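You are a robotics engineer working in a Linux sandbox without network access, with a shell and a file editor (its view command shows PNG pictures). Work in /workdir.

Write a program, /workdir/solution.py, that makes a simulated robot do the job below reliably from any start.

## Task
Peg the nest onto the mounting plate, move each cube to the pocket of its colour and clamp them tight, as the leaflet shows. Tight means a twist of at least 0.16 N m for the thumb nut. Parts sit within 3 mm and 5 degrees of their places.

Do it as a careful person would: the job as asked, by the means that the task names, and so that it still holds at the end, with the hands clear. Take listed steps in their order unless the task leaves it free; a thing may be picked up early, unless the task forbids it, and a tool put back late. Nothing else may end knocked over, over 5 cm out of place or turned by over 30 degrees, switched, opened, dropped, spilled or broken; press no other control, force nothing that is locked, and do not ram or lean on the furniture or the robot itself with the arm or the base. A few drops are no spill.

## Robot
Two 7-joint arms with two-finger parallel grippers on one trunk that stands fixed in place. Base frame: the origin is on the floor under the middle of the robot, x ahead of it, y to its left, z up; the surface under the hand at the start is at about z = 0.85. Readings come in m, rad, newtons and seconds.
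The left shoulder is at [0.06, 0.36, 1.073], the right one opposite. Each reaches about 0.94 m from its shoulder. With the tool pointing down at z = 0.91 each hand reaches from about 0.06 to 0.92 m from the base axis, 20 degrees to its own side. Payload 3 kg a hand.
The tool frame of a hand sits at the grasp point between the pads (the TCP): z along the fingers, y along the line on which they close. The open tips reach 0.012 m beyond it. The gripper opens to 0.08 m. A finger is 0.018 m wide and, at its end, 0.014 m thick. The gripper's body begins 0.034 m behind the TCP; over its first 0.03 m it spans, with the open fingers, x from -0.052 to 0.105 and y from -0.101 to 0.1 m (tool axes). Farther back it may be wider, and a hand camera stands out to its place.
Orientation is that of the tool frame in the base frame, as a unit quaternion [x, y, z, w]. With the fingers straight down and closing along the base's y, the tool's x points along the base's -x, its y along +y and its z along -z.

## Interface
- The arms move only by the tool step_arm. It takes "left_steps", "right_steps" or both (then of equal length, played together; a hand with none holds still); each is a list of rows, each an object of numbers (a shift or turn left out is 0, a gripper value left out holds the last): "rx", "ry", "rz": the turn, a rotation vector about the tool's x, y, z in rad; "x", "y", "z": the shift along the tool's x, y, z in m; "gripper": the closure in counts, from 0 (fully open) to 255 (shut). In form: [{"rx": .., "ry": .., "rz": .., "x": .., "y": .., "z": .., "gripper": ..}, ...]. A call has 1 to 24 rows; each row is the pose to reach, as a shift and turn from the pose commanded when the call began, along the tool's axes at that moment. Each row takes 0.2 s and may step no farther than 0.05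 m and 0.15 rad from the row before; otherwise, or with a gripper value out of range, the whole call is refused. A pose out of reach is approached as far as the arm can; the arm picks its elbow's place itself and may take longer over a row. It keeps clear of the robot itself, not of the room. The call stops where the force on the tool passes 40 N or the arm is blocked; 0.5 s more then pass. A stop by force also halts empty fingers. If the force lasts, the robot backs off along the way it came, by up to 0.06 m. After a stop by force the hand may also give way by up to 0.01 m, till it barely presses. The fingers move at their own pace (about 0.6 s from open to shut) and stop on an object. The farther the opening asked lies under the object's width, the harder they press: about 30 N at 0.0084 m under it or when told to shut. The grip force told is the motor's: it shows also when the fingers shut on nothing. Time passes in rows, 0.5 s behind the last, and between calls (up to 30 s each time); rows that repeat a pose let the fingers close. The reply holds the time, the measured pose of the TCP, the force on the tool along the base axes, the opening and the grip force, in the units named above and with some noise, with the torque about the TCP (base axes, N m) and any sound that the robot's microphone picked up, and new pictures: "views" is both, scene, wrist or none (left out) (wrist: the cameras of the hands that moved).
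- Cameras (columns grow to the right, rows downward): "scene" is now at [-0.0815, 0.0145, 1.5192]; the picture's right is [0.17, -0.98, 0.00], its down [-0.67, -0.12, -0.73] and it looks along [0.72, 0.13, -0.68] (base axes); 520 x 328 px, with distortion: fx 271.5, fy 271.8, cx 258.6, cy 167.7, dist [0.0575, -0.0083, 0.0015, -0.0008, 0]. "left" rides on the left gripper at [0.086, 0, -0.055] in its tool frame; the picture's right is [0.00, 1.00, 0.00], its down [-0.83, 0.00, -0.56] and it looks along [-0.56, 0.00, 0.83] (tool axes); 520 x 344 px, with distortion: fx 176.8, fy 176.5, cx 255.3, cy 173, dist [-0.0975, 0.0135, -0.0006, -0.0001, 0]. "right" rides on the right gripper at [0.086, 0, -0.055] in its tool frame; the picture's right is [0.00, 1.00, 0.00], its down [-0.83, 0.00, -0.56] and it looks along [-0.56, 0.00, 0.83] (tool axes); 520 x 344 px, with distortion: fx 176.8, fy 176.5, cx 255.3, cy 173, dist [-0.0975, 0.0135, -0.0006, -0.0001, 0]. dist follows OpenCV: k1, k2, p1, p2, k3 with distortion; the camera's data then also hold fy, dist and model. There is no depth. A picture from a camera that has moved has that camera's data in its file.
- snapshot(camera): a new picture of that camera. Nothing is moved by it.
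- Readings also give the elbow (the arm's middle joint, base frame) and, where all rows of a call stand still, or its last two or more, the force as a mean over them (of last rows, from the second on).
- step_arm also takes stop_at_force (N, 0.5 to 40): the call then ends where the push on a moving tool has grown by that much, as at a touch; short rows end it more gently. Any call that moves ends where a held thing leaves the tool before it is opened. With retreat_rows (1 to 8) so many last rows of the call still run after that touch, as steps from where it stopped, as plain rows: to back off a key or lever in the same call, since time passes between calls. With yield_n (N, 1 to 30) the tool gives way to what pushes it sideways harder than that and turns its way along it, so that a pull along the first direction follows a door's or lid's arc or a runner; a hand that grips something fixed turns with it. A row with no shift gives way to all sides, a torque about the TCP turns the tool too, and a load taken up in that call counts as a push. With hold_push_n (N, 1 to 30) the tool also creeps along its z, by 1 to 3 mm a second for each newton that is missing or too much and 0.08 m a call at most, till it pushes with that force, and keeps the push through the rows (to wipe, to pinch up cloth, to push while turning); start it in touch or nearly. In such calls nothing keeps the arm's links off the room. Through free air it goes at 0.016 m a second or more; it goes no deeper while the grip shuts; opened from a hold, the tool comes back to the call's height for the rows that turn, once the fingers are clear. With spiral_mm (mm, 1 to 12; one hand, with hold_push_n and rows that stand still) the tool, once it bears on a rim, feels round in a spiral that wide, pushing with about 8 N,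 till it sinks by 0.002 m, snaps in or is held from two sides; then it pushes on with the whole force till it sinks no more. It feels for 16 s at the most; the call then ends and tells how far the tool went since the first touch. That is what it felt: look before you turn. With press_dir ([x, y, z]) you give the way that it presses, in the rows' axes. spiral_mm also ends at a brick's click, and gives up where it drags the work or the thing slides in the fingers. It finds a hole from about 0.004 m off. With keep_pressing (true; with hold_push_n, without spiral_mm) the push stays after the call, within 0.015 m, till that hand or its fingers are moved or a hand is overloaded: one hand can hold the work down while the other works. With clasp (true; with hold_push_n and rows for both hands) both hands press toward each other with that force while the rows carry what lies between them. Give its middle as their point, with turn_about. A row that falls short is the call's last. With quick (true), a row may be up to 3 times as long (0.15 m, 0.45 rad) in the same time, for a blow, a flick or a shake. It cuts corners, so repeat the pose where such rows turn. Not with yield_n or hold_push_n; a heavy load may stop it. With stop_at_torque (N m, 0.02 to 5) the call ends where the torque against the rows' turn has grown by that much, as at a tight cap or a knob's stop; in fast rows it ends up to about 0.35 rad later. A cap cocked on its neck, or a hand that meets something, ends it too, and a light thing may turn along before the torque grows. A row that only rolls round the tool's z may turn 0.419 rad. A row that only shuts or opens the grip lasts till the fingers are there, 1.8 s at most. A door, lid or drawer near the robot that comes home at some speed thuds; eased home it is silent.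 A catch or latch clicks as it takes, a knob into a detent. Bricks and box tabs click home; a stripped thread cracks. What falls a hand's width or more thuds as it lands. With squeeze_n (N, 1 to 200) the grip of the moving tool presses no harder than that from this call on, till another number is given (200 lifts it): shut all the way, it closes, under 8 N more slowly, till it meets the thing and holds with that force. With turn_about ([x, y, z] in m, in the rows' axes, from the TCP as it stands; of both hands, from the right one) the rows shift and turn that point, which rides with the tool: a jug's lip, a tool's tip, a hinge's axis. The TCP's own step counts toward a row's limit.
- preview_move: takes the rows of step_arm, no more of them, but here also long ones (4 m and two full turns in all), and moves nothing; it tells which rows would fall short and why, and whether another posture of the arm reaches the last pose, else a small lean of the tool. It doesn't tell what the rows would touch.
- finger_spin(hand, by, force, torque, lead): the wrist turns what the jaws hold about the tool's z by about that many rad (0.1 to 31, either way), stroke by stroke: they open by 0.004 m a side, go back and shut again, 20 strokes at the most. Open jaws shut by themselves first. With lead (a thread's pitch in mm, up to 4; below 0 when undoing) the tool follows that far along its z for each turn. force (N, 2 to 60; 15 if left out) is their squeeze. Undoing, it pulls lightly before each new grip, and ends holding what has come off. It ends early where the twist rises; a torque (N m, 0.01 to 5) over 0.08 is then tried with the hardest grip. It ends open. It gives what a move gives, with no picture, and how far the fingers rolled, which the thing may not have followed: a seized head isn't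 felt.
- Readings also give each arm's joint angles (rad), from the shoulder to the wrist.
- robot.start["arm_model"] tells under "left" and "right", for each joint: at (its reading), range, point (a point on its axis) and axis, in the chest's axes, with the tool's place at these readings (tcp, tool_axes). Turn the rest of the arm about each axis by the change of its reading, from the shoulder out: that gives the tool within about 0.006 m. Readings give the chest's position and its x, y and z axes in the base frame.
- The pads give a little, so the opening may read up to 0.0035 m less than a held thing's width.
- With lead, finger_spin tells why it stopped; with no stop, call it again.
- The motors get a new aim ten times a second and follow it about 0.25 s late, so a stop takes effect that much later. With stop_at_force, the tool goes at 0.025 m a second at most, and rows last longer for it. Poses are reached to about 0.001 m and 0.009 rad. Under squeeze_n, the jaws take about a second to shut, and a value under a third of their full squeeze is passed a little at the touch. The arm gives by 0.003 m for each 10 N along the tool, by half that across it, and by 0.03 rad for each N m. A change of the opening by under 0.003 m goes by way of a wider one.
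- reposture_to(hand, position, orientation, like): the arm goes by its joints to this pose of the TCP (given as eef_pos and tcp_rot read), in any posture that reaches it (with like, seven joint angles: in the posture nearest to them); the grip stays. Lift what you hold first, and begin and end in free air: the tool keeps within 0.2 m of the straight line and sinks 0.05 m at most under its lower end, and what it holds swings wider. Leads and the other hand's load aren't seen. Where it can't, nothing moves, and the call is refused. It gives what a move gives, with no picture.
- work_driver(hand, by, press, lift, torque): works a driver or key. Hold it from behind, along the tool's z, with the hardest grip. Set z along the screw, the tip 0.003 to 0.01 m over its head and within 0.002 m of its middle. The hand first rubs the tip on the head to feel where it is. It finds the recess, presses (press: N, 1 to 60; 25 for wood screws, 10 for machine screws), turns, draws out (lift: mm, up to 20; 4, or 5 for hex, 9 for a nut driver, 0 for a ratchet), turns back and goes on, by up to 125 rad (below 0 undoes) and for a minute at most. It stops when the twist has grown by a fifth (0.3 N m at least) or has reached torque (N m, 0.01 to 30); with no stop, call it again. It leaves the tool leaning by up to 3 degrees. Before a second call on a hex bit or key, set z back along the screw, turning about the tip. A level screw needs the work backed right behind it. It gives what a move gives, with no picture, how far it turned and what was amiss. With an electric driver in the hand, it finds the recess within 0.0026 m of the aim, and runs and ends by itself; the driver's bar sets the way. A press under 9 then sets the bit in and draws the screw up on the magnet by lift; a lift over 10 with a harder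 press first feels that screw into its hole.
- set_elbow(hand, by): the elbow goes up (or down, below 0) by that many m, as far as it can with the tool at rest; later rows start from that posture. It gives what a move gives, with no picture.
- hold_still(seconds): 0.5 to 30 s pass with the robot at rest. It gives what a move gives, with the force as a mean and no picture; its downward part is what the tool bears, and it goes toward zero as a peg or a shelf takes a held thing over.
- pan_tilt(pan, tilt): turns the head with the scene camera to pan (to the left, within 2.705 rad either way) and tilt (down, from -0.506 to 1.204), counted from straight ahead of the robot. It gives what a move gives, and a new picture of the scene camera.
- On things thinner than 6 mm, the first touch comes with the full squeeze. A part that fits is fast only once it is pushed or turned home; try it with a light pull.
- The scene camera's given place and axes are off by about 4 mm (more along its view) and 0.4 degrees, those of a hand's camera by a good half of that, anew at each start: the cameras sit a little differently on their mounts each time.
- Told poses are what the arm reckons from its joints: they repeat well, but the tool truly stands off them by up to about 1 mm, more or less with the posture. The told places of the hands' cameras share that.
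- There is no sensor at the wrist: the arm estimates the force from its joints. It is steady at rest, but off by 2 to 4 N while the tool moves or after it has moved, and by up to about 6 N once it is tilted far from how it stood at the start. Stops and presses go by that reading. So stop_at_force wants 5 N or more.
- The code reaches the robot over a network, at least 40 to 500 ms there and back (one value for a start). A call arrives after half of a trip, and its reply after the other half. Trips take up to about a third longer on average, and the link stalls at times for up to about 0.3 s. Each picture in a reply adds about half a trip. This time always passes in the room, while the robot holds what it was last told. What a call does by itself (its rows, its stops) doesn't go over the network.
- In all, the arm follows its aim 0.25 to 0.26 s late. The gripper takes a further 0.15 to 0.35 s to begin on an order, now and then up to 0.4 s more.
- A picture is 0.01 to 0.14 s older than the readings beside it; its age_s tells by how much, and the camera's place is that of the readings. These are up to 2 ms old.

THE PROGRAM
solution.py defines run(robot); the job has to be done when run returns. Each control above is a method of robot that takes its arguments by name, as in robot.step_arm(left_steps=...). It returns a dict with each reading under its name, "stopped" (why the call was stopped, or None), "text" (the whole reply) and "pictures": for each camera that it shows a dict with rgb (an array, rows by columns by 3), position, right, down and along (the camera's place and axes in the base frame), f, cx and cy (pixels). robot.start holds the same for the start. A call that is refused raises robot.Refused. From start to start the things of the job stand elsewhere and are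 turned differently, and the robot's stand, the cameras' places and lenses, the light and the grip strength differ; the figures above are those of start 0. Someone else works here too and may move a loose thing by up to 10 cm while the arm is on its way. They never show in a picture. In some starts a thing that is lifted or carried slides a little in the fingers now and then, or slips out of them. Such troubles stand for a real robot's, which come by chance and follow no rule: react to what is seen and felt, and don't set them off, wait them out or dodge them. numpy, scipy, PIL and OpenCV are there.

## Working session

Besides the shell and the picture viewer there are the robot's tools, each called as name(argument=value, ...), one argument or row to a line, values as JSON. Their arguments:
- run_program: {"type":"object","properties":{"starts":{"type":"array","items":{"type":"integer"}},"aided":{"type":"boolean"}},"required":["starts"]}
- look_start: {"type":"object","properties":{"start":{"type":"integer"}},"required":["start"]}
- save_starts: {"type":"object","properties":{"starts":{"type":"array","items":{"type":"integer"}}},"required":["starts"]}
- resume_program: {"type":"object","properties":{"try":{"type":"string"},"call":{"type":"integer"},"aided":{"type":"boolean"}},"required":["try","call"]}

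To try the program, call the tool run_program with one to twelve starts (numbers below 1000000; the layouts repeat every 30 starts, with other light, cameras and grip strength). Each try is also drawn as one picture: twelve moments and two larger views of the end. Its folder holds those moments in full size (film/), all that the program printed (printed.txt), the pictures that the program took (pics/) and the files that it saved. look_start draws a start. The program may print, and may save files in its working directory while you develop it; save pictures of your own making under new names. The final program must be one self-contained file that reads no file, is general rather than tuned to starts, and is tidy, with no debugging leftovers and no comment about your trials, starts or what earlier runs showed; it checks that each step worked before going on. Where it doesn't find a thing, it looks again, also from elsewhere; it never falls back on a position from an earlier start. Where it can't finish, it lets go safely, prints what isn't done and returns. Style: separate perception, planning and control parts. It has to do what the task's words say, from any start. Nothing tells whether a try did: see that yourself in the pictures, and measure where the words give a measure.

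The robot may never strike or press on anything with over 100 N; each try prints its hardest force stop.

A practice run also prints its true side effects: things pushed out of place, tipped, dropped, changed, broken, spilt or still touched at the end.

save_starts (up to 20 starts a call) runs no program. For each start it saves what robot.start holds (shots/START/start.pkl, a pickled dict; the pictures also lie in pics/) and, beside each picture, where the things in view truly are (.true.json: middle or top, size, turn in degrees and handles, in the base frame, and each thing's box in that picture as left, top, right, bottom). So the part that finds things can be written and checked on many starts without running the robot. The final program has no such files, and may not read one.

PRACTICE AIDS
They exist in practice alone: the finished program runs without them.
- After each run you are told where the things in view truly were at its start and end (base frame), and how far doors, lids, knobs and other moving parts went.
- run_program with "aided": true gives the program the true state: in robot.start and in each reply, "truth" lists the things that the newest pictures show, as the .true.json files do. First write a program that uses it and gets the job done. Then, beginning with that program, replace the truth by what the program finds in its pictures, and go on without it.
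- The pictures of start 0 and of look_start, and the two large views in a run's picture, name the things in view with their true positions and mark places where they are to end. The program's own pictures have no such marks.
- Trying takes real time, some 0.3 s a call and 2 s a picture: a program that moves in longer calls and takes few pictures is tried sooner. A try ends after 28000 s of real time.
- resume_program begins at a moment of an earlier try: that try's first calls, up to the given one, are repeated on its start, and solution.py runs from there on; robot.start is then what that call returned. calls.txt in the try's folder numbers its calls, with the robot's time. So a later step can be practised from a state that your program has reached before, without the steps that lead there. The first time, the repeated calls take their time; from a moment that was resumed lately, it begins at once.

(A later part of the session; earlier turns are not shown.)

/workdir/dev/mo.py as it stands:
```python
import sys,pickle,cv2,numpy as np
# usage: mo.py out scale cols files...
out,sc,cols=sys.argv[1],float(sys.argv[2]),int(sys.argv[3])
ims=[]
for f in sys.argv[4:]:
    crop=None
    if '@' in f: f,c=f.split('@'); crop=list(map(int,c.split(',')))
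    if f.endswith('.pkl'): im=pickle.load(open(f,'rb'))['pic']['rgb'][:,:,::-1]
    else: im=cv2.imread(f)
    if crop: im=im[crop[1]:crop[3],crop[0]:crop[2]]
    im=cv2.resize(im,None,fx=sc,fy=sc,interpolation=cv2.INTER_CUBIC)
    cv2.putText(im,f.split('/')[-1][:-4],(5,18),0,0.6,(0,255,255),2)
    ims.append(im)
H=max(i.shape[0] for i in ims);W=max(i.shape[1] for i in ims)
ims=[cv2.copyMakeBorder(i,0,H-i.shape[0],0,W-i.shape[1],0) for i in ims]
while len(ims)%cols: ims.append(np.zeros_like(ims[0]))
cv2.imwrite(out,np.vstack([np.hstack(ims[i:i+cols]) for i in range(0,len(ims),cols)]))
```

run_program(
  starts=[30,36,37,38,43,45,49,52,53,54,55,57],
  aided=true,
)

```text
start 30: the program ran to its end; ended at 44 s after 45 calls; force stops 0; side effects: none; picture: runs/007_start30/film.png
truly, at the start (base frame, m): cube nest middle [0.546, 0.228, 0.903], turned 113.0 degrees; blue cube middle [0.814, -0.188, 0.875], turned 103.0 degrees; white cube middle [0.551, -0.079, 0.875], turned 18.0 degrees; red cube middle [0.894, -0.218, 0.875], turned 49.0 degrees; blue cube middle [0.777, -0.086, 0.875], turned 16.0 degrees; cross clamp middle [0.715, 0.46, 0.864], turned 19.0 degrees; thumb nut middle [0.606, 0.356, 0.858], turned -117.0 degrees; nest kit tray middle [0.71, 0.36, 0.857], turned -90.0 degrees
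truly, at the end (base frame, m): cube nest middle [0.546, 0.228, 0.903], turned 113.0 degrees; blue cube middle [0.814, -0.188, 0.875], turned 103.0 degrees; white cube middle [0.551, -0.079, 0.875], turned 18.0 degrees; red cube middle [0.894, -0.218, 0.875], turned 49.0 degrees; blue cube middle [0.777, -0.086, 0.875], turned 16.0 degrees; cross clamp middle [0.715, 0.46, 0.864], turned 19.0 degrees; thumb nut middle [0.606, 0.356, 0.858], turned -117.0 degrees; nest kit tray middle [0.71, 0.36, 0.857], turned -90.0 degrees; cube fixture leaflet middle [0.97, 0.14, 0.983], turned -90.0 degrees
truly, parts that move: feeder power switch turns from -12 (shut) to 12 (open) degrees: -12 at the start, -12 to -12 on the way, -12 at the end; hopper lid turns from 0 (shut) to 110 (open) degrees: -0 at the start, -0 to -0 on the way, -0 at the end
move left t=8.8 [0.5492 0.3503 1.1199] err [-0.8  0.3 -0.1] [-0.1146 -0.1146 -0.1146] F [0.8, -0.9, 0.0] gap 0.0801
move right t=11.6 [ 0.7845 -0.1945  0.9898] err [-0.2514  0.1721 -0.2   ] [-0.0128  0.1138  0.1211] F [-0.7, -0.2, -0.1] gap 0.0801
move right t=15.2 [ 0.5262 -0.0935  0.99  ] err [1.2375 0.4013 0.    ] [ 0.2215  0.0589 -0.3479] F [-1.1, -0.6, 0.4] gap 0.0801
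move right t=19.3 [ 0.8192 -0.2296  0.9916] err [0.1241 1.1569 1.6   ] [0.2188 0.1335 0.093 ] F [-0.1, 1.1, 0.6] gap 0.0801
move right t=21.6 [ 0.7494 -0.0975  0.9898] err [ 0.4235 -0.7909 -0.2   ] [-0.2757 -0.4006  0.0645] F [0.0, -1.5, 0.1] gap 0.0801
move right t=25.3 [ 0.5002 -0.4203  1.1202] err [ 0.2 -0.3  0.2] [0.1146 0.2292 0.2292] F [0.0, -0.3, 1.1] gap 0.0801
move left t=27.6 [0.5255 0.2279 1.0203] err [-0.5 -0.1  0.3] [0.1146 0.     0.    ] F [0.7, 1.9, -1.3] gap 0.0801
move left t=29.9 [0.5366 0.2279 1.0102] err [ 0.6 -0.1  0.2] [0.0567 0.2221 0.0473] F [-2.0, 0.2, -1.1] gap 0.0801
move left t=33.3 [0.7161 0.4598 1.0097] err [ 1.1 -0.2 -0.3] [-0.2292 -0.1146 -0.3438] F [-0.2, 1.6, -2.0] gap 0.0801
move left t=35.0 [0.705  0.4599 0.97  ] err [ 0.  -0.1  0. ] [ 0.3438 -0.1146  0.2292] F [-0.5, -0.5, -1.3] gap 0.0801
move left t=36.9 [0.7145 0.4606 1.0104] err [-0.5  0.6  0.4] [-0.2292 -0.1146 -0.4584] F [0.7, 0.4, -1.8] gap 0.0801
move left t=39.3 [0.5962 0.3552 0.9995] err [ 0.2 -0.8 -0.5] [0.4584 0.1146 0.2292] F [-1.5, -0.4, -0.4] gap 0.0801
move left t=41.1 [0.6058 0.3563 0.9407] err [-0.2  0.3  0.7] [-0.2292  0.1146  0.2292] F [-0.9, 0.4, 0.4] gap 0.0801
move left t=43.0 [0.5955 0.3561 0.9995] err [-0.5  0.1 -0.5] [-0.2292 -0.4584 -0.4584] F [1.4, 1.3, -1.9] gap 0.0801

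start 36: the program ran to its end; ended at 39 s after 45 calls; force stops 0; side effects: none; picture: runs/007_start36/film.png
truly, at the start (base frame, m): cube nest middle [0.609, 0.235, 0.906], turned -158.0 degrees; blue cube middle [0.793, -0.258, 0.875], turned 154.0 degrees; white cube middle [0.97, -0.251, 0.875], turned 156.0 degrees; red cube middle [0.635, -0.225, 0.875], turned -156.0 degrees; blue cube middle [0.528, -0.38, 0.875], turned 15.0 degrees; cross clamp middle [0.656, 0.477, 0.864], turned -47.0 degrees; thumb nut middle [0.81, 0.391, 0.858], turned 123.0 degrees; nest kit tray middle [0.66, 0.36, 0.857], turned -90.0 degrees; cube fixture leaflet middle [0.92, 0.14, 0.983], turned -90.0 degrees
truly, at the end (base frame, m): cube nest middle [0.609, 0.235, 0.906], turned -158.0 degrees; blue cube middle [0.793, -0.258, 0.875], turned 154.0 degrees; white cube middle [0.97, -0.251, 0.875], turned 156.0 degrees; red cube middle [0.635, -0.225, 0.875], turned -156.0 degrees; blue cube middle [0.528, -0.38, 0.875], turned 15.0 degrees; cross clamp middle [0.656, 0.477, 0.864], turned -47.0 degrees; thumb nut middle [0.81, 0.391, 0.858], turned 123.0 degrees; nest kit tray middle [0.66, 0.36, 0.857], turned -90.0 degrees; feeder cord middle [0.955, 0.53, 0.864]; cube fixture leaflet middle [0.92, 0.14, 0.983], turned -90.0 degrees; screw feeder middle [1.07, 0.429, 0.924], turned 90.0 degrees; feeder plug middle [1.102, 0.54, 0.879], turned 90.0 degrees
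truly, parts that move: feeder power switch turns from -12 (shut) to 12 (open) degrees: -12 at the start, -12 to -12 on the way, -12 at the end; hopper lid turns from 0 (shut) to 110 (open) degrees: -0 at the start, -0 to -0 on the way, -0 at the end
move left t=8.7 [0.5502 0.3499 1.1203] err [ 0.2 -0.1  0.3] [-0.1146 -0.1146  0.    ] F [1.6, -0.9, 0.9] gap 0.08
move right t=11.1 [ 0.7629 -0.2622  0.991 ] err [-0.3863 -0.0652  1.    ] [-0.1064 -0.1222 -0.2406] F [0.2, -0.9, 0.5] gap 0.08
move right t=13.0 [ 0.8243 -0.268   0.9894] err [-0.235   0.4238 -0.6   ] [-0.0205  0.3432  0.3938] F [0.6, -0.3, -0.7] gap 0.08
move right t=16.0 [ 0.6055 -0.2322  0.9901] err [-0.2942 -0.343   0.1   ] [0.     0.     0.1132] F [1.7, 0.6, -0.8] gap 0.08
move right t=18.5 [ 0.4973 -0.378   0.9896] err [-0.7274  0.7191 -0.4   ] [ 0.4508 -0.3534  0.041 ] F [0.2, -0.7, -0.7] gap 0.08
move right t=20.9 [ 0.5006 -0.4192  1.1203] err [0.6 0.8 0.3] [-0.1146  0.     -0.2292] F [-0.1, -1.5, -0.9] gap 0.08
move left t=23.1 [0.5886 0.2343 1.0199] err [-0.4 -0.7 -0.1] [ 0.1146  0.2292 -0.3438] F [-0.6, -1.1, 1.2] gap 0.08
move left t=25.5 [0.5987 0.2349 1.0101] err [-0.3 -0.1  0.1] [-0.0567 -0.222  -0.0637] F [0.3, 0.3, 1.1] gap 0.08
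move left t=28.4 [0.6563 0.4774 1.01  ] err [0.3 0.4 0. ] [-0.1146  0.3438 -0.4584] F [-0.8, 0.1, 1.3] gap 0.08
move left t=30.2 [0.6468 0.4771 0.9698] err [ 0.8  0.1 -0.2] [ 0.     -0.2292  0.    ] F [1.0, -0.3, 1.2] gap 0.08
move left t=32.2 [0.656  0.477  1.0095] err [ 0.   0.  -0.5] [ 0.      0.2292 -0.3438] F [1.0, 0.9, 0.6] gap 0.08
move left t=34.6 [0.7997 0.3909 1.0002] err [-0.3 -0.1  0.2] [ 0.1146  0.1146 -0.1146] F [1.7, 0.0, 2.1] gap 0.08
move left t=36.6 [0.8108 0.3909 0.9414] err [ 0.8 -0.1  1.4] [ 0.     -0.1146  0.3438] F [0.9, -0.5, 0.9] gap 0.08
move left t=38.6 [0.7996 0.3912 0.9992] err [-0.4  0.2 -0.8] [0. 0. 0.] F [0.1, -0.9, 1.0] gap 0.08

start 37: the program ran to its end; ended at 47 s after 45 calls; force stops 0; side effects: none; picture: runs/007_start37/film.png
truly, at the start (base frame, m): cube nest middle [0.541, -0.006, 0.906], turned -72.0 degrees; blue cube middle [0.809, -0.399, 0.875], turned 23.0 degrees; white cube middle [0.944, -0.352, 0.875], turned -77.0 degrees; red cube middle [0.564, -0.484, 0.875], turned -145.0 degrees; blue cube middle [0.837, -0.314, 0.875], turned 84.0 degrees; cross clamp middle [0.607, 0.379, 0.86], turned -43.0 degrees; thumb nut middle [0.526, 0.193, 0.858], turned -130.0 degrees
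truly, at the end (base frame, m): cube nest middle [0.541, -0.006, 0.906], turned -72.0 degrees; blue cube middle [0.809, -0.399, 0.875], turned 23.0 degrees; white cube middle [0.944, -0.352, 0.875], turned -77.0 degrees; red cube middle [0.564, -0.484, 0.875], turned -145.0 degrees; blue cube middle [0.837, -0.314, 0.875], turned 84.0 degrees; cross clamp middle [0.607, 0.379, 0.86], turned -43.0 degrees; thumb nut middle [0.526, 0.193, 0.858], turned -130.0 degrees; nest kit tray middle [0.66, 0.16, 0.857], turned -90.0 degrees
truly, parts that move: feeder power switch turns from -12 (shut) to 12 (open) degrees: -12 at the start, -12 to -12 on the way, -12 at the end; hopper lid turns from 0 (shut) to 110 (open) degrees: -0 at the start, -0 to -0 on the way, -0 at the end
move left t=9.8 [0.5505 0.3509 1.1204] err [0.5 0.9 0.4] [-0.1146 -0.1146  0.    ] F [0.1, -0.1, -0.7] gap 0.08
move right t=12.6 [ 0.7785 -0.3975  0.9895] err [-0.5406 -0.06   -0.5   ] [ 0.1175  0.1115 -0.1126] F [0.4, -0.6, 0.2] gap 0.08
move right t=14.6 [ 0.83   -0.3531  0.9895] err [ 0.0315 -0.068  -0.5   ] [ 0.113   0.3443 -0.4039] F [0.4, -0.1, -0.2] gap 0.08
move right t=18.1 [ 0.5346 -0.478   0.9891] err [-0.2687 -1.1672 -0.9   ] [-0.3688 -0.1861  0.1547] F [1.2, 1.4, 0.3] gap 0.08
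move right t=21.3 [ 0.8069 -0.3155  0.9913] err [-0.1524  0.273   1.3   ] [-0.1145 -0.0034  0.0486] F [0.4, -0.3, -0.3] gap 0.08
move right t=25.5 [ 0.5021 -0.4204  1.1209] err [ 2.1 -0.4  0.9] [0.     0.2292 0.    ] F [-0.2, 0.2, -1.0] gap 0.08
move left t=29.7 [ 0.519  -0.006   1.0198] err [-2.   0.  -0.2] [ 0.2292  0.     -0.2292] F [-0.8, 2.2, 0.3] gap 0.08
move left t=32.1 [ 0.5312 -0.0063  1.0106] err [ 0.2 -0.3  0.6] [ 0.0283  0.111  -0.1746] F [0.2, 0.6, 0.5] gap 0.08
move left t=35.7 [0.608  0.3797 1.0103] err [1.  0.7 0.3] [ 0.     -0.1146 -0.1146] F [-0.3, -0.3, -0.7] gap 0.08
move left t=37.6 [0.5969 0.379  0.9703] err [-0.1  0.   0.3] [ 0.1146 -0.2292 -0.1146] F [-0.9, 0.9, -0.3] gap 0.08
move left t=39.7 [0.6072 0.379  1.0094] err [ 0.2  0.  -0.6] [-0.3438 -0.1146 -0.1146] F [-0.2, 0.9, -1.4] gap 0.08
move left t=42.4 [0.5164 0.1926 1.0001] err [ 0.4 -0.4  0.1] [0.     0.     0.2292] F [-1.0, 1.4, -0.3] gap 0.08
move left t=44.4 [0.5254 0.1929 0.9399] err [-0.6 -0.1 -0.1] [0.4584 0.1146 0.1146] F [-1.5, 0.4, 1.1] gap 0.08
move left t=46.5 [0.5165 0.1935 0.9995] err [ 0.5  0.5 -0.5] [-0.1146  0.1146  0.1146] F [-0.1, 0.3, -1.6] gap 0.08

start 38: the program ran to its end; ended at 41 s after 45 calls; force stops 0; side effects: none; picture: runs/007_start38/film.png
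truly, at the start (base frame, m): cube nest middle [0.567, 0.13, 0.905], turned 162.0 degrees; blue cube middle [0.759, -0.269, 0.875], turned 129.0 degrees; white cube middle [0.523, -0.466, 0.875], turned 126.0 degrees; red cube middle [0.555, -0.237, 0.875], turned 148.0 degrees; blue cube middle [0.77, -0.484, 0.875], turned -53.0 degrees; cross clamp middle [0.675, 0.315, 0.864], turned -48.0 degrees; thumb nut middle [0.515, 0.258, 0.858], turned -74.0 degrees
truly, at the end (base frame, m): cube nest middle [0.567, 0.13, 0.905], turned 162.0 degrees; blue cube middle [0.759, -0.269, 0.875], turned 129.0 degrees; white cube middle [0.523, -0.466, 0.875], turned 126.0 degrees; red cube middle [0.555, -0.237, 0.875], turned 148.0 degrees; blue cube middle [0.77, -0.484, 0.875], turned -53.0 degrees; cross clamp middle [0.675, 0.315, 0.864], turned -48.0 degrees; thumb nut middle [0.515, 0.258, 0.858], turned -74.0 degrees; nest kit tray middle [0.66, 0.26, 0.857], turned -90.0 degrees
truly, parts that move: feeder power switch turns from -12 (shut) to 12 (open) degrees: -12 at the start, -12 to -12 on the way, -12 at the end; hopper lid turns from 0 (shut) to 110 (open) degrees: -0 at the start, -0 to -0 on the way, -0 at the end
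move left t=8.3 [0.5492 0.3501 1.1205] err [-0.8  0.1  0.5] [-0.1146 -0.2292  0.1146] F [-0.4, -1.5, -0.6] gap 0.08
move right t=10.8 [ 0.7297 -0.2732  0.9894] err [ 0.449  -0.3271 -0.6   ] [-0.1366  0.3356  0.2641] F [1.4, -1.7, 0.0] gap 0.08
move right t=13.8 [ 0.493  -0.4589  0.9896] err [-0.7566  0.405  -0.4   ] [ 0.3158 -0.2663  0.0377] F [2.4, -0.1, -0.5] gap 0.08
move right t=16.5 [ 0.5261 -0.2442  0.9888] err [ 0.2146  0.0345 -1.2   ] [-0.4549 -0.0557 -0.2872] F [-0.7, -2.4, -0.8] gap 0.08
move right t=19.6 [ 0.7413 -0.4782  0.9899] err [ 0.8527  0.6387 -0.1   ] [ 0.2185 -0.134   0.2651] F [0.0, -1.0, -1.5] gap 0.08
move right t=22.8 [ 0.4998 -0.4202  1.12  ] err [-0.2 -0.2  0. ] [0.     0.1146 0.1146] F [0.9, -1.9, -0.7] gap 0.08
move left t=25.6 [0.5473 0.1292 1.0197] err [ 0.3 -0.8 -0.3] [ 0.2292 -0.1146  0.2292] F [-1.1, -1.5, -1.5] gap 0.08
move left t=27.9 [0.5567 0.1297 1.01  ] err [-0.3 -0.3  0. ] [ 0.196   0.3047 -0.536 ] F [-0.9, -2.2, 0.2] gap 0.08
move left t=30.6 [0.6751 0.3155 1.0098] err [ 0.1  0.5 -0.2] [-0.3438 -0.2292  0.    ] F [-1.0, -3.7, 0.3] gap 0.08
move left t=32.5 [0.6648 0.3144 0.9698] err [-0.2 -0.6 -0.2] [-0.2292  0.2292 -0.1146] F [0.0, -2.6, 0.0] gap 0.08
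move left t=34.4 [0.6754 0.3146 1.0101] err [ 0.4 -0.4  0.1] [0.2292 0.1146 0.3438] F [-0.9, -1.4, -1.0] gap 0.08
move left t=36.7 [0.5045 0.2582 0.9995] err [-0.5  0.2 -0.5] [ 0.2292 -0.2292 -0.2292] F [-0.7, -1.9, -2.1] gap 0.08
move left t=38.6 [0.5154 0.2576 0.9407] err [ 0.4 -0.4  0.7] [-0.3438  0.     -0.2292] F [-1.4, -2.2, 0.7] gap 0.08
move left t=40.5 [0.5045 0.258  0.9995] err [-0.5  0.  -0.5] [ 0.1146 -0.1146  0.4584] F [0.4, -1.5, -0.7] gap 0.08

start 43: the program ran to its end; ended at 43 s after 45 calls; force stops 0; side effects: none; picture: runs/007_start43/film.png
truly, at the start (base frame, m): cube nest middle [0.715, 0.225, 0.906], turned -8.0 degrees; blue cube middle [0.776, 0.005, 0.875], turned 2.0 degrees; white cube middle [0.584, -0.132, 0.875], turned 155.0 degrees; red cube middle [0.764, -0.256, 0.875], turned -153.0 degrees; blue cube middle [0.672, -0.405, 0.875], turned -24.0 degrees; cross clamp middle [0.675, 0.415, 0.864], turned -48.0 degrees; thumb nut middle [0.606, 0.556, 0.858], turned -21.0 degrees; nest kit tray middle [0.66, 0.36, 0.857], turned -90.0 degrees
truly, at the end (base frame, m): cube nest middle [0.715, 0.225, 0.906], turned -8.0 degrees; blue cube middle [0.776, 0.005, 0.875], turned 2.0 degrees; white cube middle [0.584, -0.132, 0.875], turned 155.0 degrees; red cube middle [0.764, -0.256, 0.875], turned -153.0 degrees; blue cube middle [0.672, -0.405, 0.875], turned -24.0 degrees; cross clamp middle [0.675, 0.415, 0.864], turned -48.0 degrees; thumb nut middle [0.606, 0.556, 0.858], turned -21.0 degrees; nest kit tray middle [0.66, 0.36, 0.857], turned -90.0 degrees; feeder cord middle [0.955, 0.53, 0.864]
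truly, parts that move: feeder power switch turns from -12 (shut) to 12 (open) degrees: -12 at the start, -12 to -12 on the way, -12 at the end; hopper lid turns from 0 (shut) to 110 (open) degrees: -0 at the start, -0 to -0 on the way, -0 at the end
move left t=8.6 [0.5509 0.3515 1.1193] err [ 0.9  1.5 -0.7] [-0.2292 -0.1146  0.    ] F [0.3, -1.3, -1.1] gap 0.08
move right t=11.8 [ 0.7451 -0.0104  0.9901] err [-0.9053 -0.1094  0.1   ] [-0.3075 -0.1917  0.1717] F [1.5, 0.1, 2.2] gap 0.08
move right t=15.2 [ 0.5575 -0.1426  0.99  ] err [1.0088 1.3695 0.    ] [0.0655 0.2477 0.0267] F [1.2, 1.1, 0.1] gap 0.08
move right t=18.6 [ 0.7342 -0.2603  0.9907] err [-0.1221  0.0842  0.7   ] [ 0.2202  0.1311 -0.028 ] F [0.2, 1.3, 0.4] gap 0.08
move right t=21.8 [ 0.6428 -0.4013  0.9895] err [ 0.7192  1.5001 -0.5   ] [-0.2333 -0.1061 -0.2659] F [0.7, 0.4, 0.1] gap 0.08
move right t=25.0 [ 0.5003 -0.4209  1.119 ] err [ 0.3 -0.9 -1. ] [ 0.1146 -0.1146  0.2292] F [0.3, 0.0, -0.4] gap 0.08
move left t=27.6 [0.6948 0.2253 1.0193] err [-0.2  0.3 -0.7] [ 0.2292  0.1146 -0.1146] F [0.2, -2.0, -0.8] gap 0.08
move left t=29.8 [0.7053 0.2248 1.0106] err [ 0.3 -0.2  0.6] [ 0.1111 -0.0284  0.1584] F [-0.5, -0.6, -2.1] gap 0.08
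move left t=32.3 [0.6751 0.4151 1.01  ] err [0.1 0.1 0. ] [-0.2292 -0.2292  0.    ] F [0.2, -1.2, -0.8] gap 0.08
move left t=34.0 [0.6656 0.4153 0.9698] err [ 0.6  0.3 -0.2] [-0.1146  0.2292 -0.2292] F [0.5, -0.5, -1.1] gap 0.08
move left t=35.9 [0.6739 0.4145 1.0098] err [-1.1 -0.5 -0.2] [-0.1146  0.2292  0.3438] F [0.3, -0.1, -2.0] gap 0.08
move left t=38.3 [0.5968 0.556  1.0014] err [0.8 0.  1.4] [ 0.     -0.1146  0.1146] F [-0.2, -0.6, -1.0] gap 0.08
move left t=40.1 [0.607  0.5558 0.9401] err [ 1.  -0.2  0.1] [ 0.2292 -0.2292 -0.4584] F [-0.1, -0.7, -0.1] gap 0.08
move left t=42.0 [0.5964 0.5556 0.9998] err [ 0.4 -0.4 -0.2] [ 0.1146 -0.2292  0.2292] F [-1.1, -0.2, -1.5] gap 0.08

start 45: the program ran to its end; ended at 45 s after 45 calls; force stops 0; side effects: none; picture: runs/007_start45/film.png
truly, at the start (base frame, m): cube nest middle [0.639, 0.273, 0.906], turned 120.0 degrees; blue cube middle [0.908, -0.237, 0.875], turned 36.0 degrees; white cube middle [0.565, -0.293, 0.875], turned -95.0 degrees; red cube middle [0.823, -0.139, 0.875], turned 100.0 degrees; blue cube middle [0.741, -0.096, 0.875], turned -99.0 degrees; cross clamp middle [0.704, 0.491, 0.864], turned 79.0 degrees; thumb nut middle [0.834, 0.299, 0.858], turned 127.0 degrees; nest kit tray middle [0.71, 0.41, 0.857], turned -90.0 degrees
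truly, at the end (base frame, m): cube nest middle [0.639, 0.273, 0.906], turned 120.0 degrees; blue cube middle [0.908, -0.237, 0.875], turned 36.0 degrees; white cube middle [0.565, -0.293, 0.875], turned -95.0 degrees; red cube middle [0.823, -0.139, 0.875], turned 100.0 degrees; blue cube middle [0.741, -0.096, 0.875], turned -99.0 degrees; cross clamp middle [0.704, 0.491, 0.864], turned 79.0 degrees; thumb nut middle [0.834, 0.299, 0.858], turned 127.0 degrees; cube fixture leaflet middle [0.97, 0.19, 0.983], turned -90.0 degrees; nest kit tray middle [0.71, 0.41, 0.857], turned -90.0 degrees; screw feeder middle [1.12, 0.479, 0.924], turned 90.0 degrees; feeder cord middle [1.005, 0.58, 0.864]
truly, parts that move: feeder power switch turns from -12 (shut) to 12 (open) degrees: -12 at the start, -12 to -12 on the way, -12 at the end; hopper lid turns from 0 (shut) to 110 (open) degrees: -0 at the start, -0 to -0 on the way, -0 at the end
move left t=8.9 [0.5502 0.3498 1.1202] err [ 0.2 -0.2  0.2] [-0.1146 -0.1146  0.    ] F [-0.1, -1.7, 0.7] gap 0.08
move right t=11.6 [ 0.8218 -0.2497  0.9897] err [-0.2257 -0.2297 -0.3   ] [-0.1225  0.106  -0.343 ] F [0.1, -0.1, -1.8] gap 0.08
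move right t=15.6 [ 0.5364 -0.2973  0.9907] err [ 1.1394 -0.3544  0.7   ] [-0.1143 -0.0075  0.3526] F [0.3, 0.8, -0.5] gap 0.08
move right t=19.7 [ 0.7943 -0.1486  0.99  ] err [ 0.1156 -1.2537  0.    ] [ 0.      0.     -0.5251] F [0.2, -0.2, -1.0] gap 0.08
move right t=22.1 [ 0.7128 -0.1067  0.9903] err [-0.2283  0.1436  0.3   ] [-0.0705 -0.2463 -0.4569] F [-0.3, 0.5, -0.1] gap 0.08
move right t=26.1 [ 0.5019 -0.4221  1.1202] err [ 1.9 -2.1  0.2] [0.2292 0.1146 0.3438] F [0.2, 0.7, -1.8] gap 0.08
move left t=28.3 [0.6184 0.2732 1.0201] err [-0.6  0.2  0.1] [0.1146 0.1146 0.1146] F [0.3, 0.2, 1.5] gap 0.08
move left t=30.8 [0.6297 0.2729 1.01  ] err [ 0.7 -0.1  0. ] [-0.0543  0.2504 -0.0637] F [-0.2, -0.5, 1.0] gap 0.08
move left t=33.7 [0.7049 0.4912 1.0109] err [0.9 0.2 0.9] [-0.2292 -0.2292 -0.2292] F [0.0, -1.4, 0.6] gap 0.08
move left t=35.5 [0.6935 0.491  0.9701] err [-0.5  0.   0.1] [-0.1146  0.2292  0.2292] F [1.0, 0.4, 2.8] gap 0.08
move left t=37.6 [0.7046 0.4911 1.0091] err [ 0.6  0.1 -0.9] [ 0.2292  0.1146 -0.1146] F [0.5, -0.5, -0.4] gap 0.08
move left t=40.3 [0.8241 0.2987 1.0001] err [ 0.1 -0.3  0.1] [0.4584 0.1146 0.    ] F [-0.4, 0.1, 0.3] gap 0.08
move left t=42.5 [0.8344 0.2987 0.94  ] err [ 0.4 -0.3  0. ] [-0.3438 -0.1146 -0.1146] F [1.2, 0.2, 0.5] gap 0.08
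move left t=44.6 [0.8233 0.2991 1.0006] err [-0.7  0.1  0.6] [ 0.2292 -0.3438  0.3438] F [0.8, -0.3, 1.3] gap 0.08

start 49: the program ran to its end; ended at 40 s after 45 calls; force stops 0; side effects: none; picture: runs/007_start49/film.png
truly, at the start (base frame, m): cube nest middle [0.806, 0.117, 0.906], turned -118.0 degrees; blue cube middle [0.906, -0.312, 0.875], turned -27.0 degrees; white cube middle [0.742, -0.184, 0.875], turned -82.0 degrees; red cube middle [0.985, -0.394, 0.875], turned 22.0 degrees; blue cube middle [0.598, -0.447, 0.875], turned 72.0 degrees; cross clamp middle [0.775, 0.315, 0.864], turned -48.0 degrees; thumb nut middle [0.674, 0.52, 0.857], turned 94.0 degrees; nest kit tray middle [0.76, 0.26, 0.857], turned -90.0 degrees
truly, at the end (base frame, m): cube nest middle [0.806, 0.117, 0.906], turned -118.0 degrees; blue cube middle [0.906, -0.312, 0.875], turned -27.0 degrees; white cube middle [0.742, -0.184, 0.875], turned -82.0 degrees; red cube middle [0.985, -0.394, 0.875], turned 22.0 degrees; blue cube middle [0.598, -0.447, 0.875], turned 72.0 degrees; cross clamp middle [0.775, 0.315, 0.864], turned -48.0 degrees; thumb nut middle [0.674, 0.52, 0.857], turned 94.0 degrees; nest kit tray middle [0.76, 0.26, 0.857], turned -90.0 degrees; feeder cord middle [1.055, 0.43, 0.864]
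truly, parts that move: feeder power switch turns from -12 (shut) to 12 (open) degrees: -12 at the start, -12 to -12 on the way, -12 at the end; hopper lid turns from 0 (shut) to 110 (open) degrees: -0 at the start, -0 to -0 on the way, -0 at the end
move left t=7.8 [0.5488 0.3501 1.1196] err [-1.2  0.1 -0.4] [-0.4584  0.      0.    ] F [-0.9, -0.6, 0.5] gap 0.0799
move right t=10.2 [ 0.8288 -0.3162  0.991 ] err [0.0364 0.1822 1.    ] [-0.0065  0.229   0.0749] F [-1.1, 0.1, -0.3] gap 0.0799
move right t=12.6 [ 0.7131 -0.192   0.9898] err [ 0.1483 -0.5037 -0.2   ] [-0.1985 -0.2562  0.0072] F [0.5, -1.3, -0.4] gap 0.0799
move right t=15.2 [ 0.8289 -0.3878  0.9899] err [-0.5804  0.4836 -0.1   ] [0.3479 0.2228 0.0426] F [0.1, 0.0, -0.2] gap 0.0799
move right t=18.7 [ 0.5689 -0.443   0.99  ] err [ 0.5153 -0.7891  0.    ] [ 0.0867 -0.3519  0.3532] F [-0.3, 0.1, -2.4] gap 0.0799
move right t=21.8 [ 0.5    -0.4193  1.1202] err [0.  0.7 0.2] [ 0.      0.2292 -0.3438] F [-1.5, -0.8, -1.2] gap 0.0799
move left t=24.9 [0.7866 0.1178 1.0215] err [0.6 0.8 1.5] [ 0.     -0.1146  0.2292] F [-0.7, -0.1, -0.2] gap 0.0799
move left t=27.2 [0.7958 0.118  1.0104] err [-0.2  1.   0.4] [-0.1394 -0.0827 -0.3142] F [-2.2, 0.5, 0.0] gap 0.0799
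move left t=29.8 [0.7749 0.3149 1.0114] err [-0.1 -0.1  1.4] [0.1146 0.2292 0.1146] F [-0.9, -0.7, -0.1] gap 0.0799
move left t=31.5 [0.7644 0.3145 0.9707] err [-0.6 -0.5  0.7] [0.2292 0.1146 0.1146] F [-0.7, 0.3, -0.5] gap 0.0799
move left t=33.2 [0.7752 0.3146 1.0096] err [ 0.2 -0.4 -0.4] [ 0.1146 -0.2292  0.1146] F [-1.8, 1.5, -2.2] gap 0.0799
move left t=35.7 [0.6645 0.5209 1.    ] err [0.5 0.9 0. ] [-0.4584 -0.3438  0.    ] F [0.0, -1.6, 0.6] gap 0.0799
move left t=37.5 [0.6739 0.5207 0.9399] err [-0.1  0.7 -0.1] [ 0.2292  0.2292 -0.1146] F [-2.8, 0.1, 1.3] gap 0.0799
move left t=39.3 [0.6637 0.52   0.9998] err [-0.3  0.  -0.2] [ 0.2292 -0.1146 -0.1146] F [-1.2, 0.9, 0.2] gap 0.0799

start 52: the program ran to its end; ended at 58 s after 45 calls; force stops 0; side effects: none; picture: runs/007_start52/film.png
truly, at the start (base frame, m): cube nest middle [0.71, 0.123, 0.905], turned -90.0 degrees; blue cube middle [0.886, -0.387, 0.875], turned 118.0 degrees; white cube middle [0.771, -0.496, 0.875], turned 85.0 degrees; red cube middle [0.593, -0.452, 0.875], turned -64.0 degrees; blue cube middle [0.881, -0.295, 0.875], turned 72.0 degrees; cross clamp middle [0.731, 0.296, 0.864], turned -31.0 degrees; thumb nut middle [0.676, 0.02, 0.857], turned -17.0 degrees; nest kit tray middle [0.71, 0.21, 0.857], turned -90.0 degrees
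truly, at the end (base frame, m): cube nest middle [0.71, 0.123, 0.905], turned -90.0 degrees; blue cube middle [0.886, -0.387, 0.875], turned 118.0 degrees; white cube middle [0.771, -0.496, 0.875], turned 85.0 degrees; red cube middle [0.593, -0.452, 0.875], turned -64.0 degrees; blue cube middle [0.881, -0.295, 0.875], turned 72.0 degrees; cross clamp middle [0.731, 0.296, 0.864], turned -31.0 degrees; thumb nut middle [0.676, 0.02, 0.857], turned -17.0 degrees; nest kit tray middle [0.71, 0.21, 0.857], turned -90.0 degrees; cube fixture leaflet middle [0.97, -0.01, 0.983], turned -90.0 degrees
truly, parts that move: feeder power switch turns from -12 (shut) to 12 (open) degrees: -12 at the start, -12 to -12 on the way, -12 at the end; hopper lid turns from 0 (shut) to 110 (open) degrees: -0 at the start, -0 to -0 on the way, -0 at the end
move left t=11.5 [0.5494 0.3505 1.1196] err [-0.6  0.5 -0.4] [-0.1146 -0.1146  0.    ] F [-0.2, 0.1, 0.5] gap 0.08
move right t=14.6 [ 0.83   -0.3851  0.9903] err [0.411  0.0561 0.3   ] [-0.1183 -0.2273  0.0389] F [-0.5, -0.4, 1.1] gap 0.08
move right t=17.7 [ 0.7417 -0.4899  0.9903] err [0.1658 0.4638 0.3   ] [ 0.3532  0.0817 -0.0791] F [-0.5, -0.6, -0.4] gap 0.08
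move right t=21.2 [ 0.5629 -0.4471  0.9902] err [-0.5372 -0.2028  0.2   ] [-0.0293 -0.3426 -0.191 ] F [2.1, 0.2, -0.9] gap 0.08
move right t=25.2 [ 0.8273 -0.2984  0.9894] err [-0.298   0.8279 -0.6   ] [-0.348   0.1009  0.517 ] F [-0.7, -1.3, -0.1] gap 0.08
move right t=30.3 [ 0.5006 -0.4191  1.1208] err [0.6 0.9 0.8] [-0.1146  0.1146 -0.2292] F [-0.5, -0.2, 0.1] gap 0.08
move left t=34.7 [0.6905 0.1227 1.02  ] err [ 0.5 -0.3  0. ] [0.1146 0.1146 0.    ] F [0.5, 0.8, 1.1] gap 0.08
move left t=38.0 [0.7001 0.1235 1.0102] err [0.1 0.5 0.2] [ 0.1394  0.0827 -0.3142] F [-0.4, -0.8, 1.3] gap 0.08
move left t=42.0 [0.7298 0.2946 1.0101] err [-1.2 -1.4  0.1] [ 0.     -0.3438  0.    ] F [1.0, -1.0, 0.3] gap 0.08
move left t=45.1 [0.7213 0.2966 0.9697] err [ 0.3  0.6 -0.3] [0.     0.2292 0.    ] F [-0.7, 0.0, 1.1] gap 0.08
move left t=48.0 [0.7305 0.2963 1.0096] err [-0.5  0.3 -0.4] [0.     0.2292 0.    ] F [-0.7, 0.6, 0.7] gap 0.08
move left t=51.4 [0.6677 0.0191 0.9998] err [ 1.7 -0.9 -0.2] [ 0.1146 -0.4584  0.1146] F [0.6, 0.8, 0.7] gap 0.08
move left t=54.3 [0.6754 0.0204 0.9404] err [-0.6  0.4  0.4] [ 0.1146 -0.1146  0.1146] F [-0.5, 0.1, 1.7] gap 0.08
move left t=57.1 [0.6665 0.0198 0.9997] err [ 0.5 -0.2 -0.3] [0.     0.1146 0.1146] F [-0.9, 1.2, -0.3] gap 0.08

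start 53: the program ran to its end; ended at 43 s after 45 calls; force stops 0; side effects: none; picture: runs/007_start53/film.png
truly, at the start (base frame, m): cube nest middle [0.734, 0.121, 0.906], turned -88.0 degrees; blue cube middle [0.922, -0.374, 0.875], turned 107.0 degrees; white cube middle [0.803, -0.154, 0.875], turned 136.0 degrees; red cube middle [0.812, -0.313, 0.875], turned -73.0 degrees; blue cube middle [0.922, -0.236, 0.875], turned -6.0 degrees; cross clamp middle [0.691, 0.331, 0.864], turned 28.0 degrees; thumb nut middle [0.605, 0.147, 0.858], turned -77.0 degrees; nest kit tray middle [0.71, 0.26, 0.857], turned -90.0 degrees
truly, at the end (base frame, m): cube nest middle [0.734, 0.121, 0.906], turned -88.0 degrees; blue cube middle [0.922, -0.374, 0.875], turned 107.0 degrees; white cube middle [0.803, -0.154, 0.875], turned 136.0 degrees; red cube middle [0.812, -0.313, 0.875], turned -73.0 degrees; blue cube middle [0.922, -0.236, 0.875], turned -6.0 degrees; cross clamp middle [0.691, 0.331, 0.864], turned 28.0 degrees; thumb nut middle [0.605, 0.147, 0.858], turned -77.0 degrees; nest kit tray middle [0.71, 0.26, 0.857], turned -90.0 degrees; cube fixture leaflet middle [0.97, 0.04, 0.983], turned -90.0 degrees
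truly, parts that move: feeder power switch turns from -12 (shut) to 12 (open) degrees: -12 at the start, -12 to -12 on the way, -12 at the end; hopper lid turns from 0 (shut) to 110 (open) degrees: -0 at the start, -0 to -0 on the way, -0 at the end
move left t=9.3 [0.5506 0.3507 1.1194] err [ 0.6  0.7 -0.6] [-0.1146 -0.1146  0.    ] F [0.4, -0.8, -0.1] gap 0.08
move right t=11.9 [ 0.8294 -0.3719  0.9898] err [-0.4985  0.6042 -0.2   ] [0.0028 0.3438 0.1283] F [-0.3, -0.4, -0.5] gap 0.08
move right t=14.7 [ 0.7751 -0.1621  0.9913] err [ 1.0094 -0.0847  1.3   ] [ 0.0154 -0.1135 -0.095 ] F [-0.6, -0.3, -0.5] gap 0.08
move right t=17.1 [ 0.7817 -0.3138  0.9893] err [-0.3584  1.0713 -0.7   ] [ 0.2325 -0.1073 -0.0251] F [-2.0, 1.3, -1.6] gap 0.08
move right t=19.1 [ 0.8222 -0.2515  0.9903] err [ 0.0454 -1.1371  0.3   ] [ 0.204   0.3591 -0.1616] F [1.4, -1.2, -1.3] gap 0.08
move right t=22.7 [ 0.4992 -0.4206  1.1196] err [-0.8 -0.6 -0.4] [ 0.2292 -0.2292  0.3438] F [-0.2, 0.6, -1.9] gap 0.08
move left t=25.8 [0.7132 0.1199 1.0199] err [-0.8 -1.1 -0.1] [0.2292 0.1146 0.1146] F [-0.8, 1.7, 1.7] gap 0.08
move left t=28.2 [0.7242 0.1209 1.0105] err [ 0.2 -0.1  0.5] [ 0.1393  0.0827 -0.536 ] F [-0.5, 1.3, 1.5] gap 0.08
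move left t=31.0 [0.6915 0.3307 1.0097] err [ 0.5 -0.3 -0.3] [-0.3438 -0.1146 -0.1146] F [-0.6, -0.1, 0.4] gap 0.08
move left t=32.9 [0.6812 0.3312 0.9706] err [0.2 0.2 0.6] [-0.1146  0.      0.3438] F [-0.6, 0.2, 1.2] gap 0.08
move left t=34.9 [0.6907 0.331  1.0094] err [-0.3  0.  -0.6] [-0.1146  0.1146 -0.2292] F [-0.7, -0.7, 0.8] gap 0.08
move left t=37.5 [0.595  0.1472 0.9993] err [ 0.   0.2 -0.7] [ 0.4584 -0.1146  0.1146] F [-0.8, 0.8, 0.7] gap 0.08
move left t=39.6 [0.6058 0.1463 0.9393] err [ 0.8 -0.7 -0.7] [-0.1146 -0.2292  0.    ] F [-0.5, 0.6, 1.0] gap 0.08
move left t=41.7 [0.5949 0.1471 1.0005] err [-0.1  0.1  0.5] [-0.1146  0.      0.    ] F [-0.9, 0.8, -1.3] gap 0.08

start 54: the program ran to its end; ended at 46 s after 45 calls; force stops 0; side effects: none; picture: runs/007_start54/film.png
truly, at the start (base frame, m): cube nest middle [0.798, 0.213, 0.906], turned 12.0 degrees; blue cube middle [0.865, -0.335, 0.875], turned 176.0 degrees; white cube middle [0.816, -0.179, 0.875], turned -125.0 degrees; red cube middle [0.643, -0.172, 0.875], turned 56.0 degrees; blue cube middle [0.781, -0.334, 0.875], turned -26.0 degrees; cross clamp middle [0.759, 0.393, 0.864], turned -159.0 degrees; thumb nut middle [0.524, 0.357, 0.857], turned 128.0 degrees; nest kit tray middle [0.76, 0.31, 0.857], turned -90.0 degrees
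truly, at the end (base frame, m): cube nest middle [0.798, 0.213, 0.906], turned 12.0 degrees; blue cube middle [0.865, -0.335, 0.875], turned 176.0 degrees; white cube middle [0.816, -0.179, 0.875], turned -125.0 degrees; red cube middle [0.643, -0.172, 0.875], turned 56.0 degrees; blue cube middle [0.781, -0.334, 0.875], turned -26.0 degrees; cross clamp middle [0.759, 0.393, 0.864], turned -159.0 degrees; thumb nut middle [0.524, 0.357, 0.857], turned 128.0 degrees; nest kit tray middle [0.76, 0.31, 0.857], turned -90.0 degrees
truly, parts that move: feeder power switch turns from -12 (shut) to 12 (open) degrees: -12 at the start, -12 to -12 on the way, -12 at the end; hopper lid turns from 0 (shut) to 110 (open) degrees: -0 at the start, -0 to -0 on the way, -0 at the end
move left t=9.3 [0.5506 0.3505 1.1203] err [0.6 0.5 0.3] [-0.2292  0.3438 -0.2292] F [-0.9, -0.6, -0.8] gap 0.08
move right t=12.2 [ 0.8296 -0.3355  0.9901] err [-0.0289  0.5985  0.1   ] [-0.0018  0.1146 -0.0601] F [-1.8, -0.4, -1.6] gap 0.08
move right t=14.8 [ 0.7868 -0.1869  0.99  ] err [-0.0245 -0.9149  0.    ] [-0.1273  0.1004 -0.0244] F [-2.0, 0.3, 0.1] gap 0.08
move right t=17.8 [ 0.6145 -0.1813  0.9899] err [ 0.0522 -0.0928 -0.1   ] [ 0.0954  0.131  -0.1541] F [-0.4, 0.3, -0.8] gap 0.08
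move right t=20.8 [ 0.7515 -0.3343  0.9912] err [0.4805 0.7811 1.2   ] [ 0.0062 -0.3436  0.2263] F [-1.0, 1.1, 0.6] gap 0.08
move right t=24.3 [ 0.5005 -0.4203  1.1217] err [ 0.5 -0.3  1.7] [ 0.      0.     -0.2292] F [-0.6, 0.5, -1.1] gap 0.08
move left t=27.4 [0.7774 0.2127 1.0208] err [-0.6 -0.3  0.8] [ 0.      0.2292 -0.1146] F [-1.3, -0.4, 0.0] gap 0.08
move left t=30.1 [0.7887 0.2128 1.0106] err [ 0.7 -0.2  0.6] [ 0.0826 -0.1393 -0.1746] F [-0.5, -0.5, -1.0] gap 0.08
move left t=32.8 [0.7589 0.3934 1.0103] err [-0.1  0.4  0.3] [-0.1146 -0.2292  0.2292] F [0.6, 0.0, -0.6] gap 0.08
move left t=34.8 [0.7488 0.3932 0.9694] err [-0.2  0.2 -0.6] [ 0.     -0.1146  0.    ] F [-0.1, -0.5, -0.6] gap 0.08
move left t=37.0 [0.759  0.3933 1.0096] err [ 0.   0.3 -0.4] [0.     0.4584 0.    ] F [0.0, 0.3, -0.7] gap 0.08
move left t=40.7 [0.5143 0.3569 0.999 ] err [ 0.3 -0.1 -1. ] [ 0.     -0.2292  0.    ] F [-0.3, 0.1, 0.0] gap 0.08
move left t=43.0 [0.5241 0.3568 0.94  ] err [ 0.1 -0.2  0. ] [ 0.     -0.2292  0.    ] F [-0.9, 0.1, 0.2] gap 0.08
move left t=45.3 [0.5143 0.3568 1.0001] err [ 0.3 -0.2  0.1] [0.     0.3438 0.    ] F [-0.2, 1.0, -0.8] gap 0.08

start 55: the program ran to its end; ended at 54 s after 45 calls; force stops 0; side effects: none; picture: runs/007_start55/film.png
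truly, at the start (base frame, m): cube nest middle [0.556, 0.119, 0.905], turned -43.0 degrees; blue cube middle [0.746, -0.165, 0.875], turned -168.0 degrees; white cube middle [0.891, -0.452, 0.875], turned -170.0 degrees; red cube middle [0.674, -0.399, 0.875], turned -174.0 degrees; blue cube middle [0.784, -0.341, 0.875], turned 97.0 degrees; cross clamp middle [0.703, 0.324, 0.864], turned 117.0 degrees; thumb nut middle [0.741, 0.435, 0.862], turned 160.0 degrees; nest kit tray middle [0.71, 0.31, 0.857], turned -90.0 degrees; cube fixture leaflet middle [0.97, 0.09, 0.983], turned -90.0 degrees; feeder power switch middle [1.021, 0.358, 0.964], turned to -12.0 degrees (shut -12.0, open 12.0)
truly, at the end (base frame, m): cube nest middle [0.556, 0.119, 0.905], turned -43.0 degrees; blue cube middle [0.746, -0.165, 0.875], turned -168.0 degrees; white cube middle [0.891, -0.452, 0.875], turned -170.0 degrees; red cube middle [0.674, -0.399, 0.875], turned -174.0 degrees; blue cube middle [0.784, -0.341, 0.875], turned 97.0 degrees; cross clamp middle [0.703, 0.324, 0.864], turned 117.0 degrees; thumb nut middle [0.741, 0.435, 0.862], turned 160.0 degrees; nest kit tray middle [0.71, 0.31, 0.857], turned -90.0 degrees; feeder cord middle [1.005, 0.48, 0.864]; hopper lid middle [1.103, 0.378, 0.998], turned to -0.0 degrees (shut 0.0, open 110.0); screw feeder middle [1.12, 0.378, 0.924], turned 90.0 degrees; cube fixture leaflet middle [0.97, 0.09, 0.983], turned -90.0 degrees
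truly, parts that move: feeder power switch turns from -12 (shut) to 12 (open) degrees: -12 at the start, -12 to -12 on the way, -12 at the end; hopper lid turns from 0 (shut) to 110 (open) degrees: -0 at the start, -0 to -0 on the way, -0 at the end
move left t=11.6 [0.5501 0.3506 1.1205] err [0.1 0.6 0.5] [ 0.     -0.3438 -0.1146] F [0.5, 0.2, -0.3] gap 0.08
move right t=14.8 [ 0.7167 -0.1731  0.9899] err [-0.4432  0.1027 -0.1   ] [ 0.0158 -0.1135  0.003 ] F [-0.4, 0.0, 1.0] gap 0.08
move right t=19.1 [ 0.8261 -0.4447  0.9892] err [ 0.7759  0.029  -0.8   ] [0.0126 0.2287 0.2438] F [-0.1, -0.2, 0.6] gap 0.08
move right t=22.6 [ 0.6442 -0.3969  0.9896] err [ 0.1397  0.1983 -0.4   ] [-0.1219 -0.2255 -0.1495] F [0.3, -2.0, 1.2] gap 0.08
move right t=25.8 [ 0.7541 -0.3422  0.99  ] err [ 0.0897 -0.413   0.    ] [-0.2306  0.1116 -0.1282] F [1.0, -1.5, 0.5] gap 0.08
move right t=29.8 [ 0.4996 -0.422   1.1193] err [-0.4 -2.  -0.7] [ 0.     -0.3438  0.1146] F [0.0, -0.8, 0.3] gap 0.08
move left t=33.0 [0.5344 0.1195 1.0199] err [-1.6  0.5 -0.1] [0.1146 0.3438 0.2292] F [0.4, 0.7, 1.6] gap 0.08
move left t=36.2 [0.546  0.1184 1.0101] err [ 0.  -0.6  0.1] [-0.0827  0.1394 -0.4251] F [0.8, -0.2, 0.0] gap 0.08
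move left t=40.0 [0.7036 0.3243 1.0107] err [0.6 0.3 0.7] [ 0.      0.1146 -0.3438] F [-0.1, -1.3, -0.7] gap 0.08
move left t=42.3 [0.693  0.3238 0.9696] err [ 0.  -0.2 -0.4] [ 0.1146 -0.1146  0.1146] F [-0.6, -0.1, 1.4] gap 0.08
move left t=45.1 [0.7037 0.324  1.0104] err [0.7 0.  0.4] [ 0.1146 -0.1146  0.1146] F [-0.1, 0.0, -0.1] gap 0.08
move left t=47.7 [0.7308 0.4357 1.0002] err [-0.2  0.7  0.2] [-0.2292  0.2292  0.    ] F [-0.2, 0.5, 0.3] gap 0.08
move left t=50.4 [0.7414 0.4346 0.9404] err [ 0.4 -0.4  0.4] [-0.2292  0.2292  0.    ] F [-0.9, 0.5, 0.7] gap 0.08
move left t=53.1 [0.7299 0.4345 0.9998] err [-1.1 -0.5 -0.2] [ 0.3438 -0.3438  0.    ] F [-0.4, -0.2, 0.2] gap 0.08

start 57: the program ran to its end; ended at 46 s after 45 calls; force stops 0; side effects: none; picture: runs/007_start57/film.png
truly, at the start (base frame, m): cube nest middle [0.508, 0.068, 0.905], turned -140.0 degrees; blue cube middle [0.848, -0.473, 0.875], turned 26.0 degrees; white cube middle [0.934, -0.275, 0.875], turned 32.0 degrees; red cube middle [0.484, -0.245, 0.875], turned -122.0 degrees; blue cube middle [0.593, -0.269, 0.875], turned 13.0 degrees; cross clamp middle [0.675, 0.315, 0.864], turned -48.0 degrees; thumb nut middle [0.524, 0.333, 0.857], turned 105.0 degrees; nest kit tray middle [0.66, 0.26, 0.857], turned -90.0 degrees
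truly, at the end (base frame, m): cube nest middle [0.508, 0.068, 0.905], turned -140.0 degrees; blue cube middle [0.848, -0.473, 0.875], turned 26.0 degrees; white cube middle [0.934, -0.275, 0.875], turned 32.0 degrees; red cube middle [0.484, -0.245, 0.875], turned -122.0 degrees; blue cube middle [0.593, -0.269, 0.875], turned 13.0 degrees; cross clamp middle [0.675, 0.315, 0.864], turned -48.0 degrees; thumb nut middle [0.524, 0.333, 0.857], turned 105.0 degrees; nest kit tray middle [0.66, 0.26, 0.857], turned -90.0 degrees
truly, parts that move: feeder power switch turns from -12 (shut) to 12 (open) degrees: -12 at the start, -12 to -12 on the way, -12 at the end; hopper lid turns from 0 (shut) to 110 (open) degrees: -0 at the start, -0 to -0 on the way, -0 at the end
move left t=8.8 [0.5501 0.3504 1.1202] err [0.1 0.4 0.2] [ 0.2292  0.3438 -0.3438] F [0.5, -1.0, 1.0] gap 0.08
move right t=12.3 [ 0.8181 -0.4691  0.9907] err [-0.2038 -0.3585  0.7   ] [ 0.1142 -0.0081  0.022 ] F [-0.3, 0.0, -1.6] gap 0.08
move right t=15.4 [ 0.8271 -0.2863  0.99  ] err [ 0.7158 -0.8339  0.    ] [-0.12    0.1089 -0.3965] F [0.7, -1.4, 0.1] gap 0.08
move right t=18.8 [ 0.4543 -0.2541  0.9877] err [-0.7461 -1.2469 -2.3   ] [-0.0834 -0.2424 -0.1145] F [-0.3, -0.8, -1.2] gap 0.08
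move right t=20.9 [ 0.5636 -0.2735  0.9901] err [0.1721 0.5489 0.1   ] [-0.2285 -0.0194  0.067 ] F [-0.2, -1.3, -1.7] gap 0.08
move right t=23.5 [ 0.4999 -0.4205  1.1191] err [-0.1 -0.5 -0.9] [ 0.4584 -0.1146 -0.1146] F [1.2, 0.3, -1.0] gap 0.08
move left t=27.2 [0.4889 0.0686 1.02  ] err [0.9 0.6 0. ] [-0.2292  0.      0.2292] F [-1.2, 0.7, 0.3] gap 0.08
move left t=30.1 [0.498  0.067  1.0103] err [ 0.  -1.   0.3] [ 0.2763 -0.307  -0.0637] F [1.8, 0.4, 1.9] gap 0.08
move left t=33.8 [0.6757 0.314  1.0086] err [ 0.7 -1.  -1.4] [ 0.1146  0.2292 -0.3438] F [0.5, 0.0, 0.9] gap 0.08
move left t=36.2 [0.6647 0.3152 0.9694] err [-0.3  0.2 -0.6] [0.1146 0.2292 0.2292] F [0.1, -0.8, 0.3] gap 0.08
move left t=38.0 [0.6746 0.3147 1.01  ] err [-0.4 -0.3  0. ] [-0.3438 -0.3438  0.2292] F [2.9, -0.5, -0.7] gap 0.08
move left t=41.1 [0.5152 0.3337 1.0005] err [1.2 0.7 0.5] [ 0.1146  0.1146 -0.3438] F [0.5, -0.7, 1.7] gap 0.08
move left t=43.6 [0.5237 0.3331 0.9407] err [-0.3  0.1  0.7] [0.1146 0.1146 0.2292] F [-0.5, 1.3, -0.9] gap 0.08
move left t=45.4 [0.5139 0.3332 1.0002] err [-0.1  0.2  0.2] [-0.2292 -0.2292 -0.2292] F [-0.3, 0.4, 0.6] gap 0.08
```

```bash
cd /workdir && python3 dev/mo.py tmp/a.png 1.1 4 runs/007_start{30,36,37,38,43,45,49,52,53,54,55,57}/R2.pkl@60,20,460,290; python3 dev/mo.py tmp/b.png 2.4 6 runs/007_start{30,36,37,38,43,45,49,52,53,54,55,57}/nut1.pkl@200,100,310,210
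```

```text
(no output)
```

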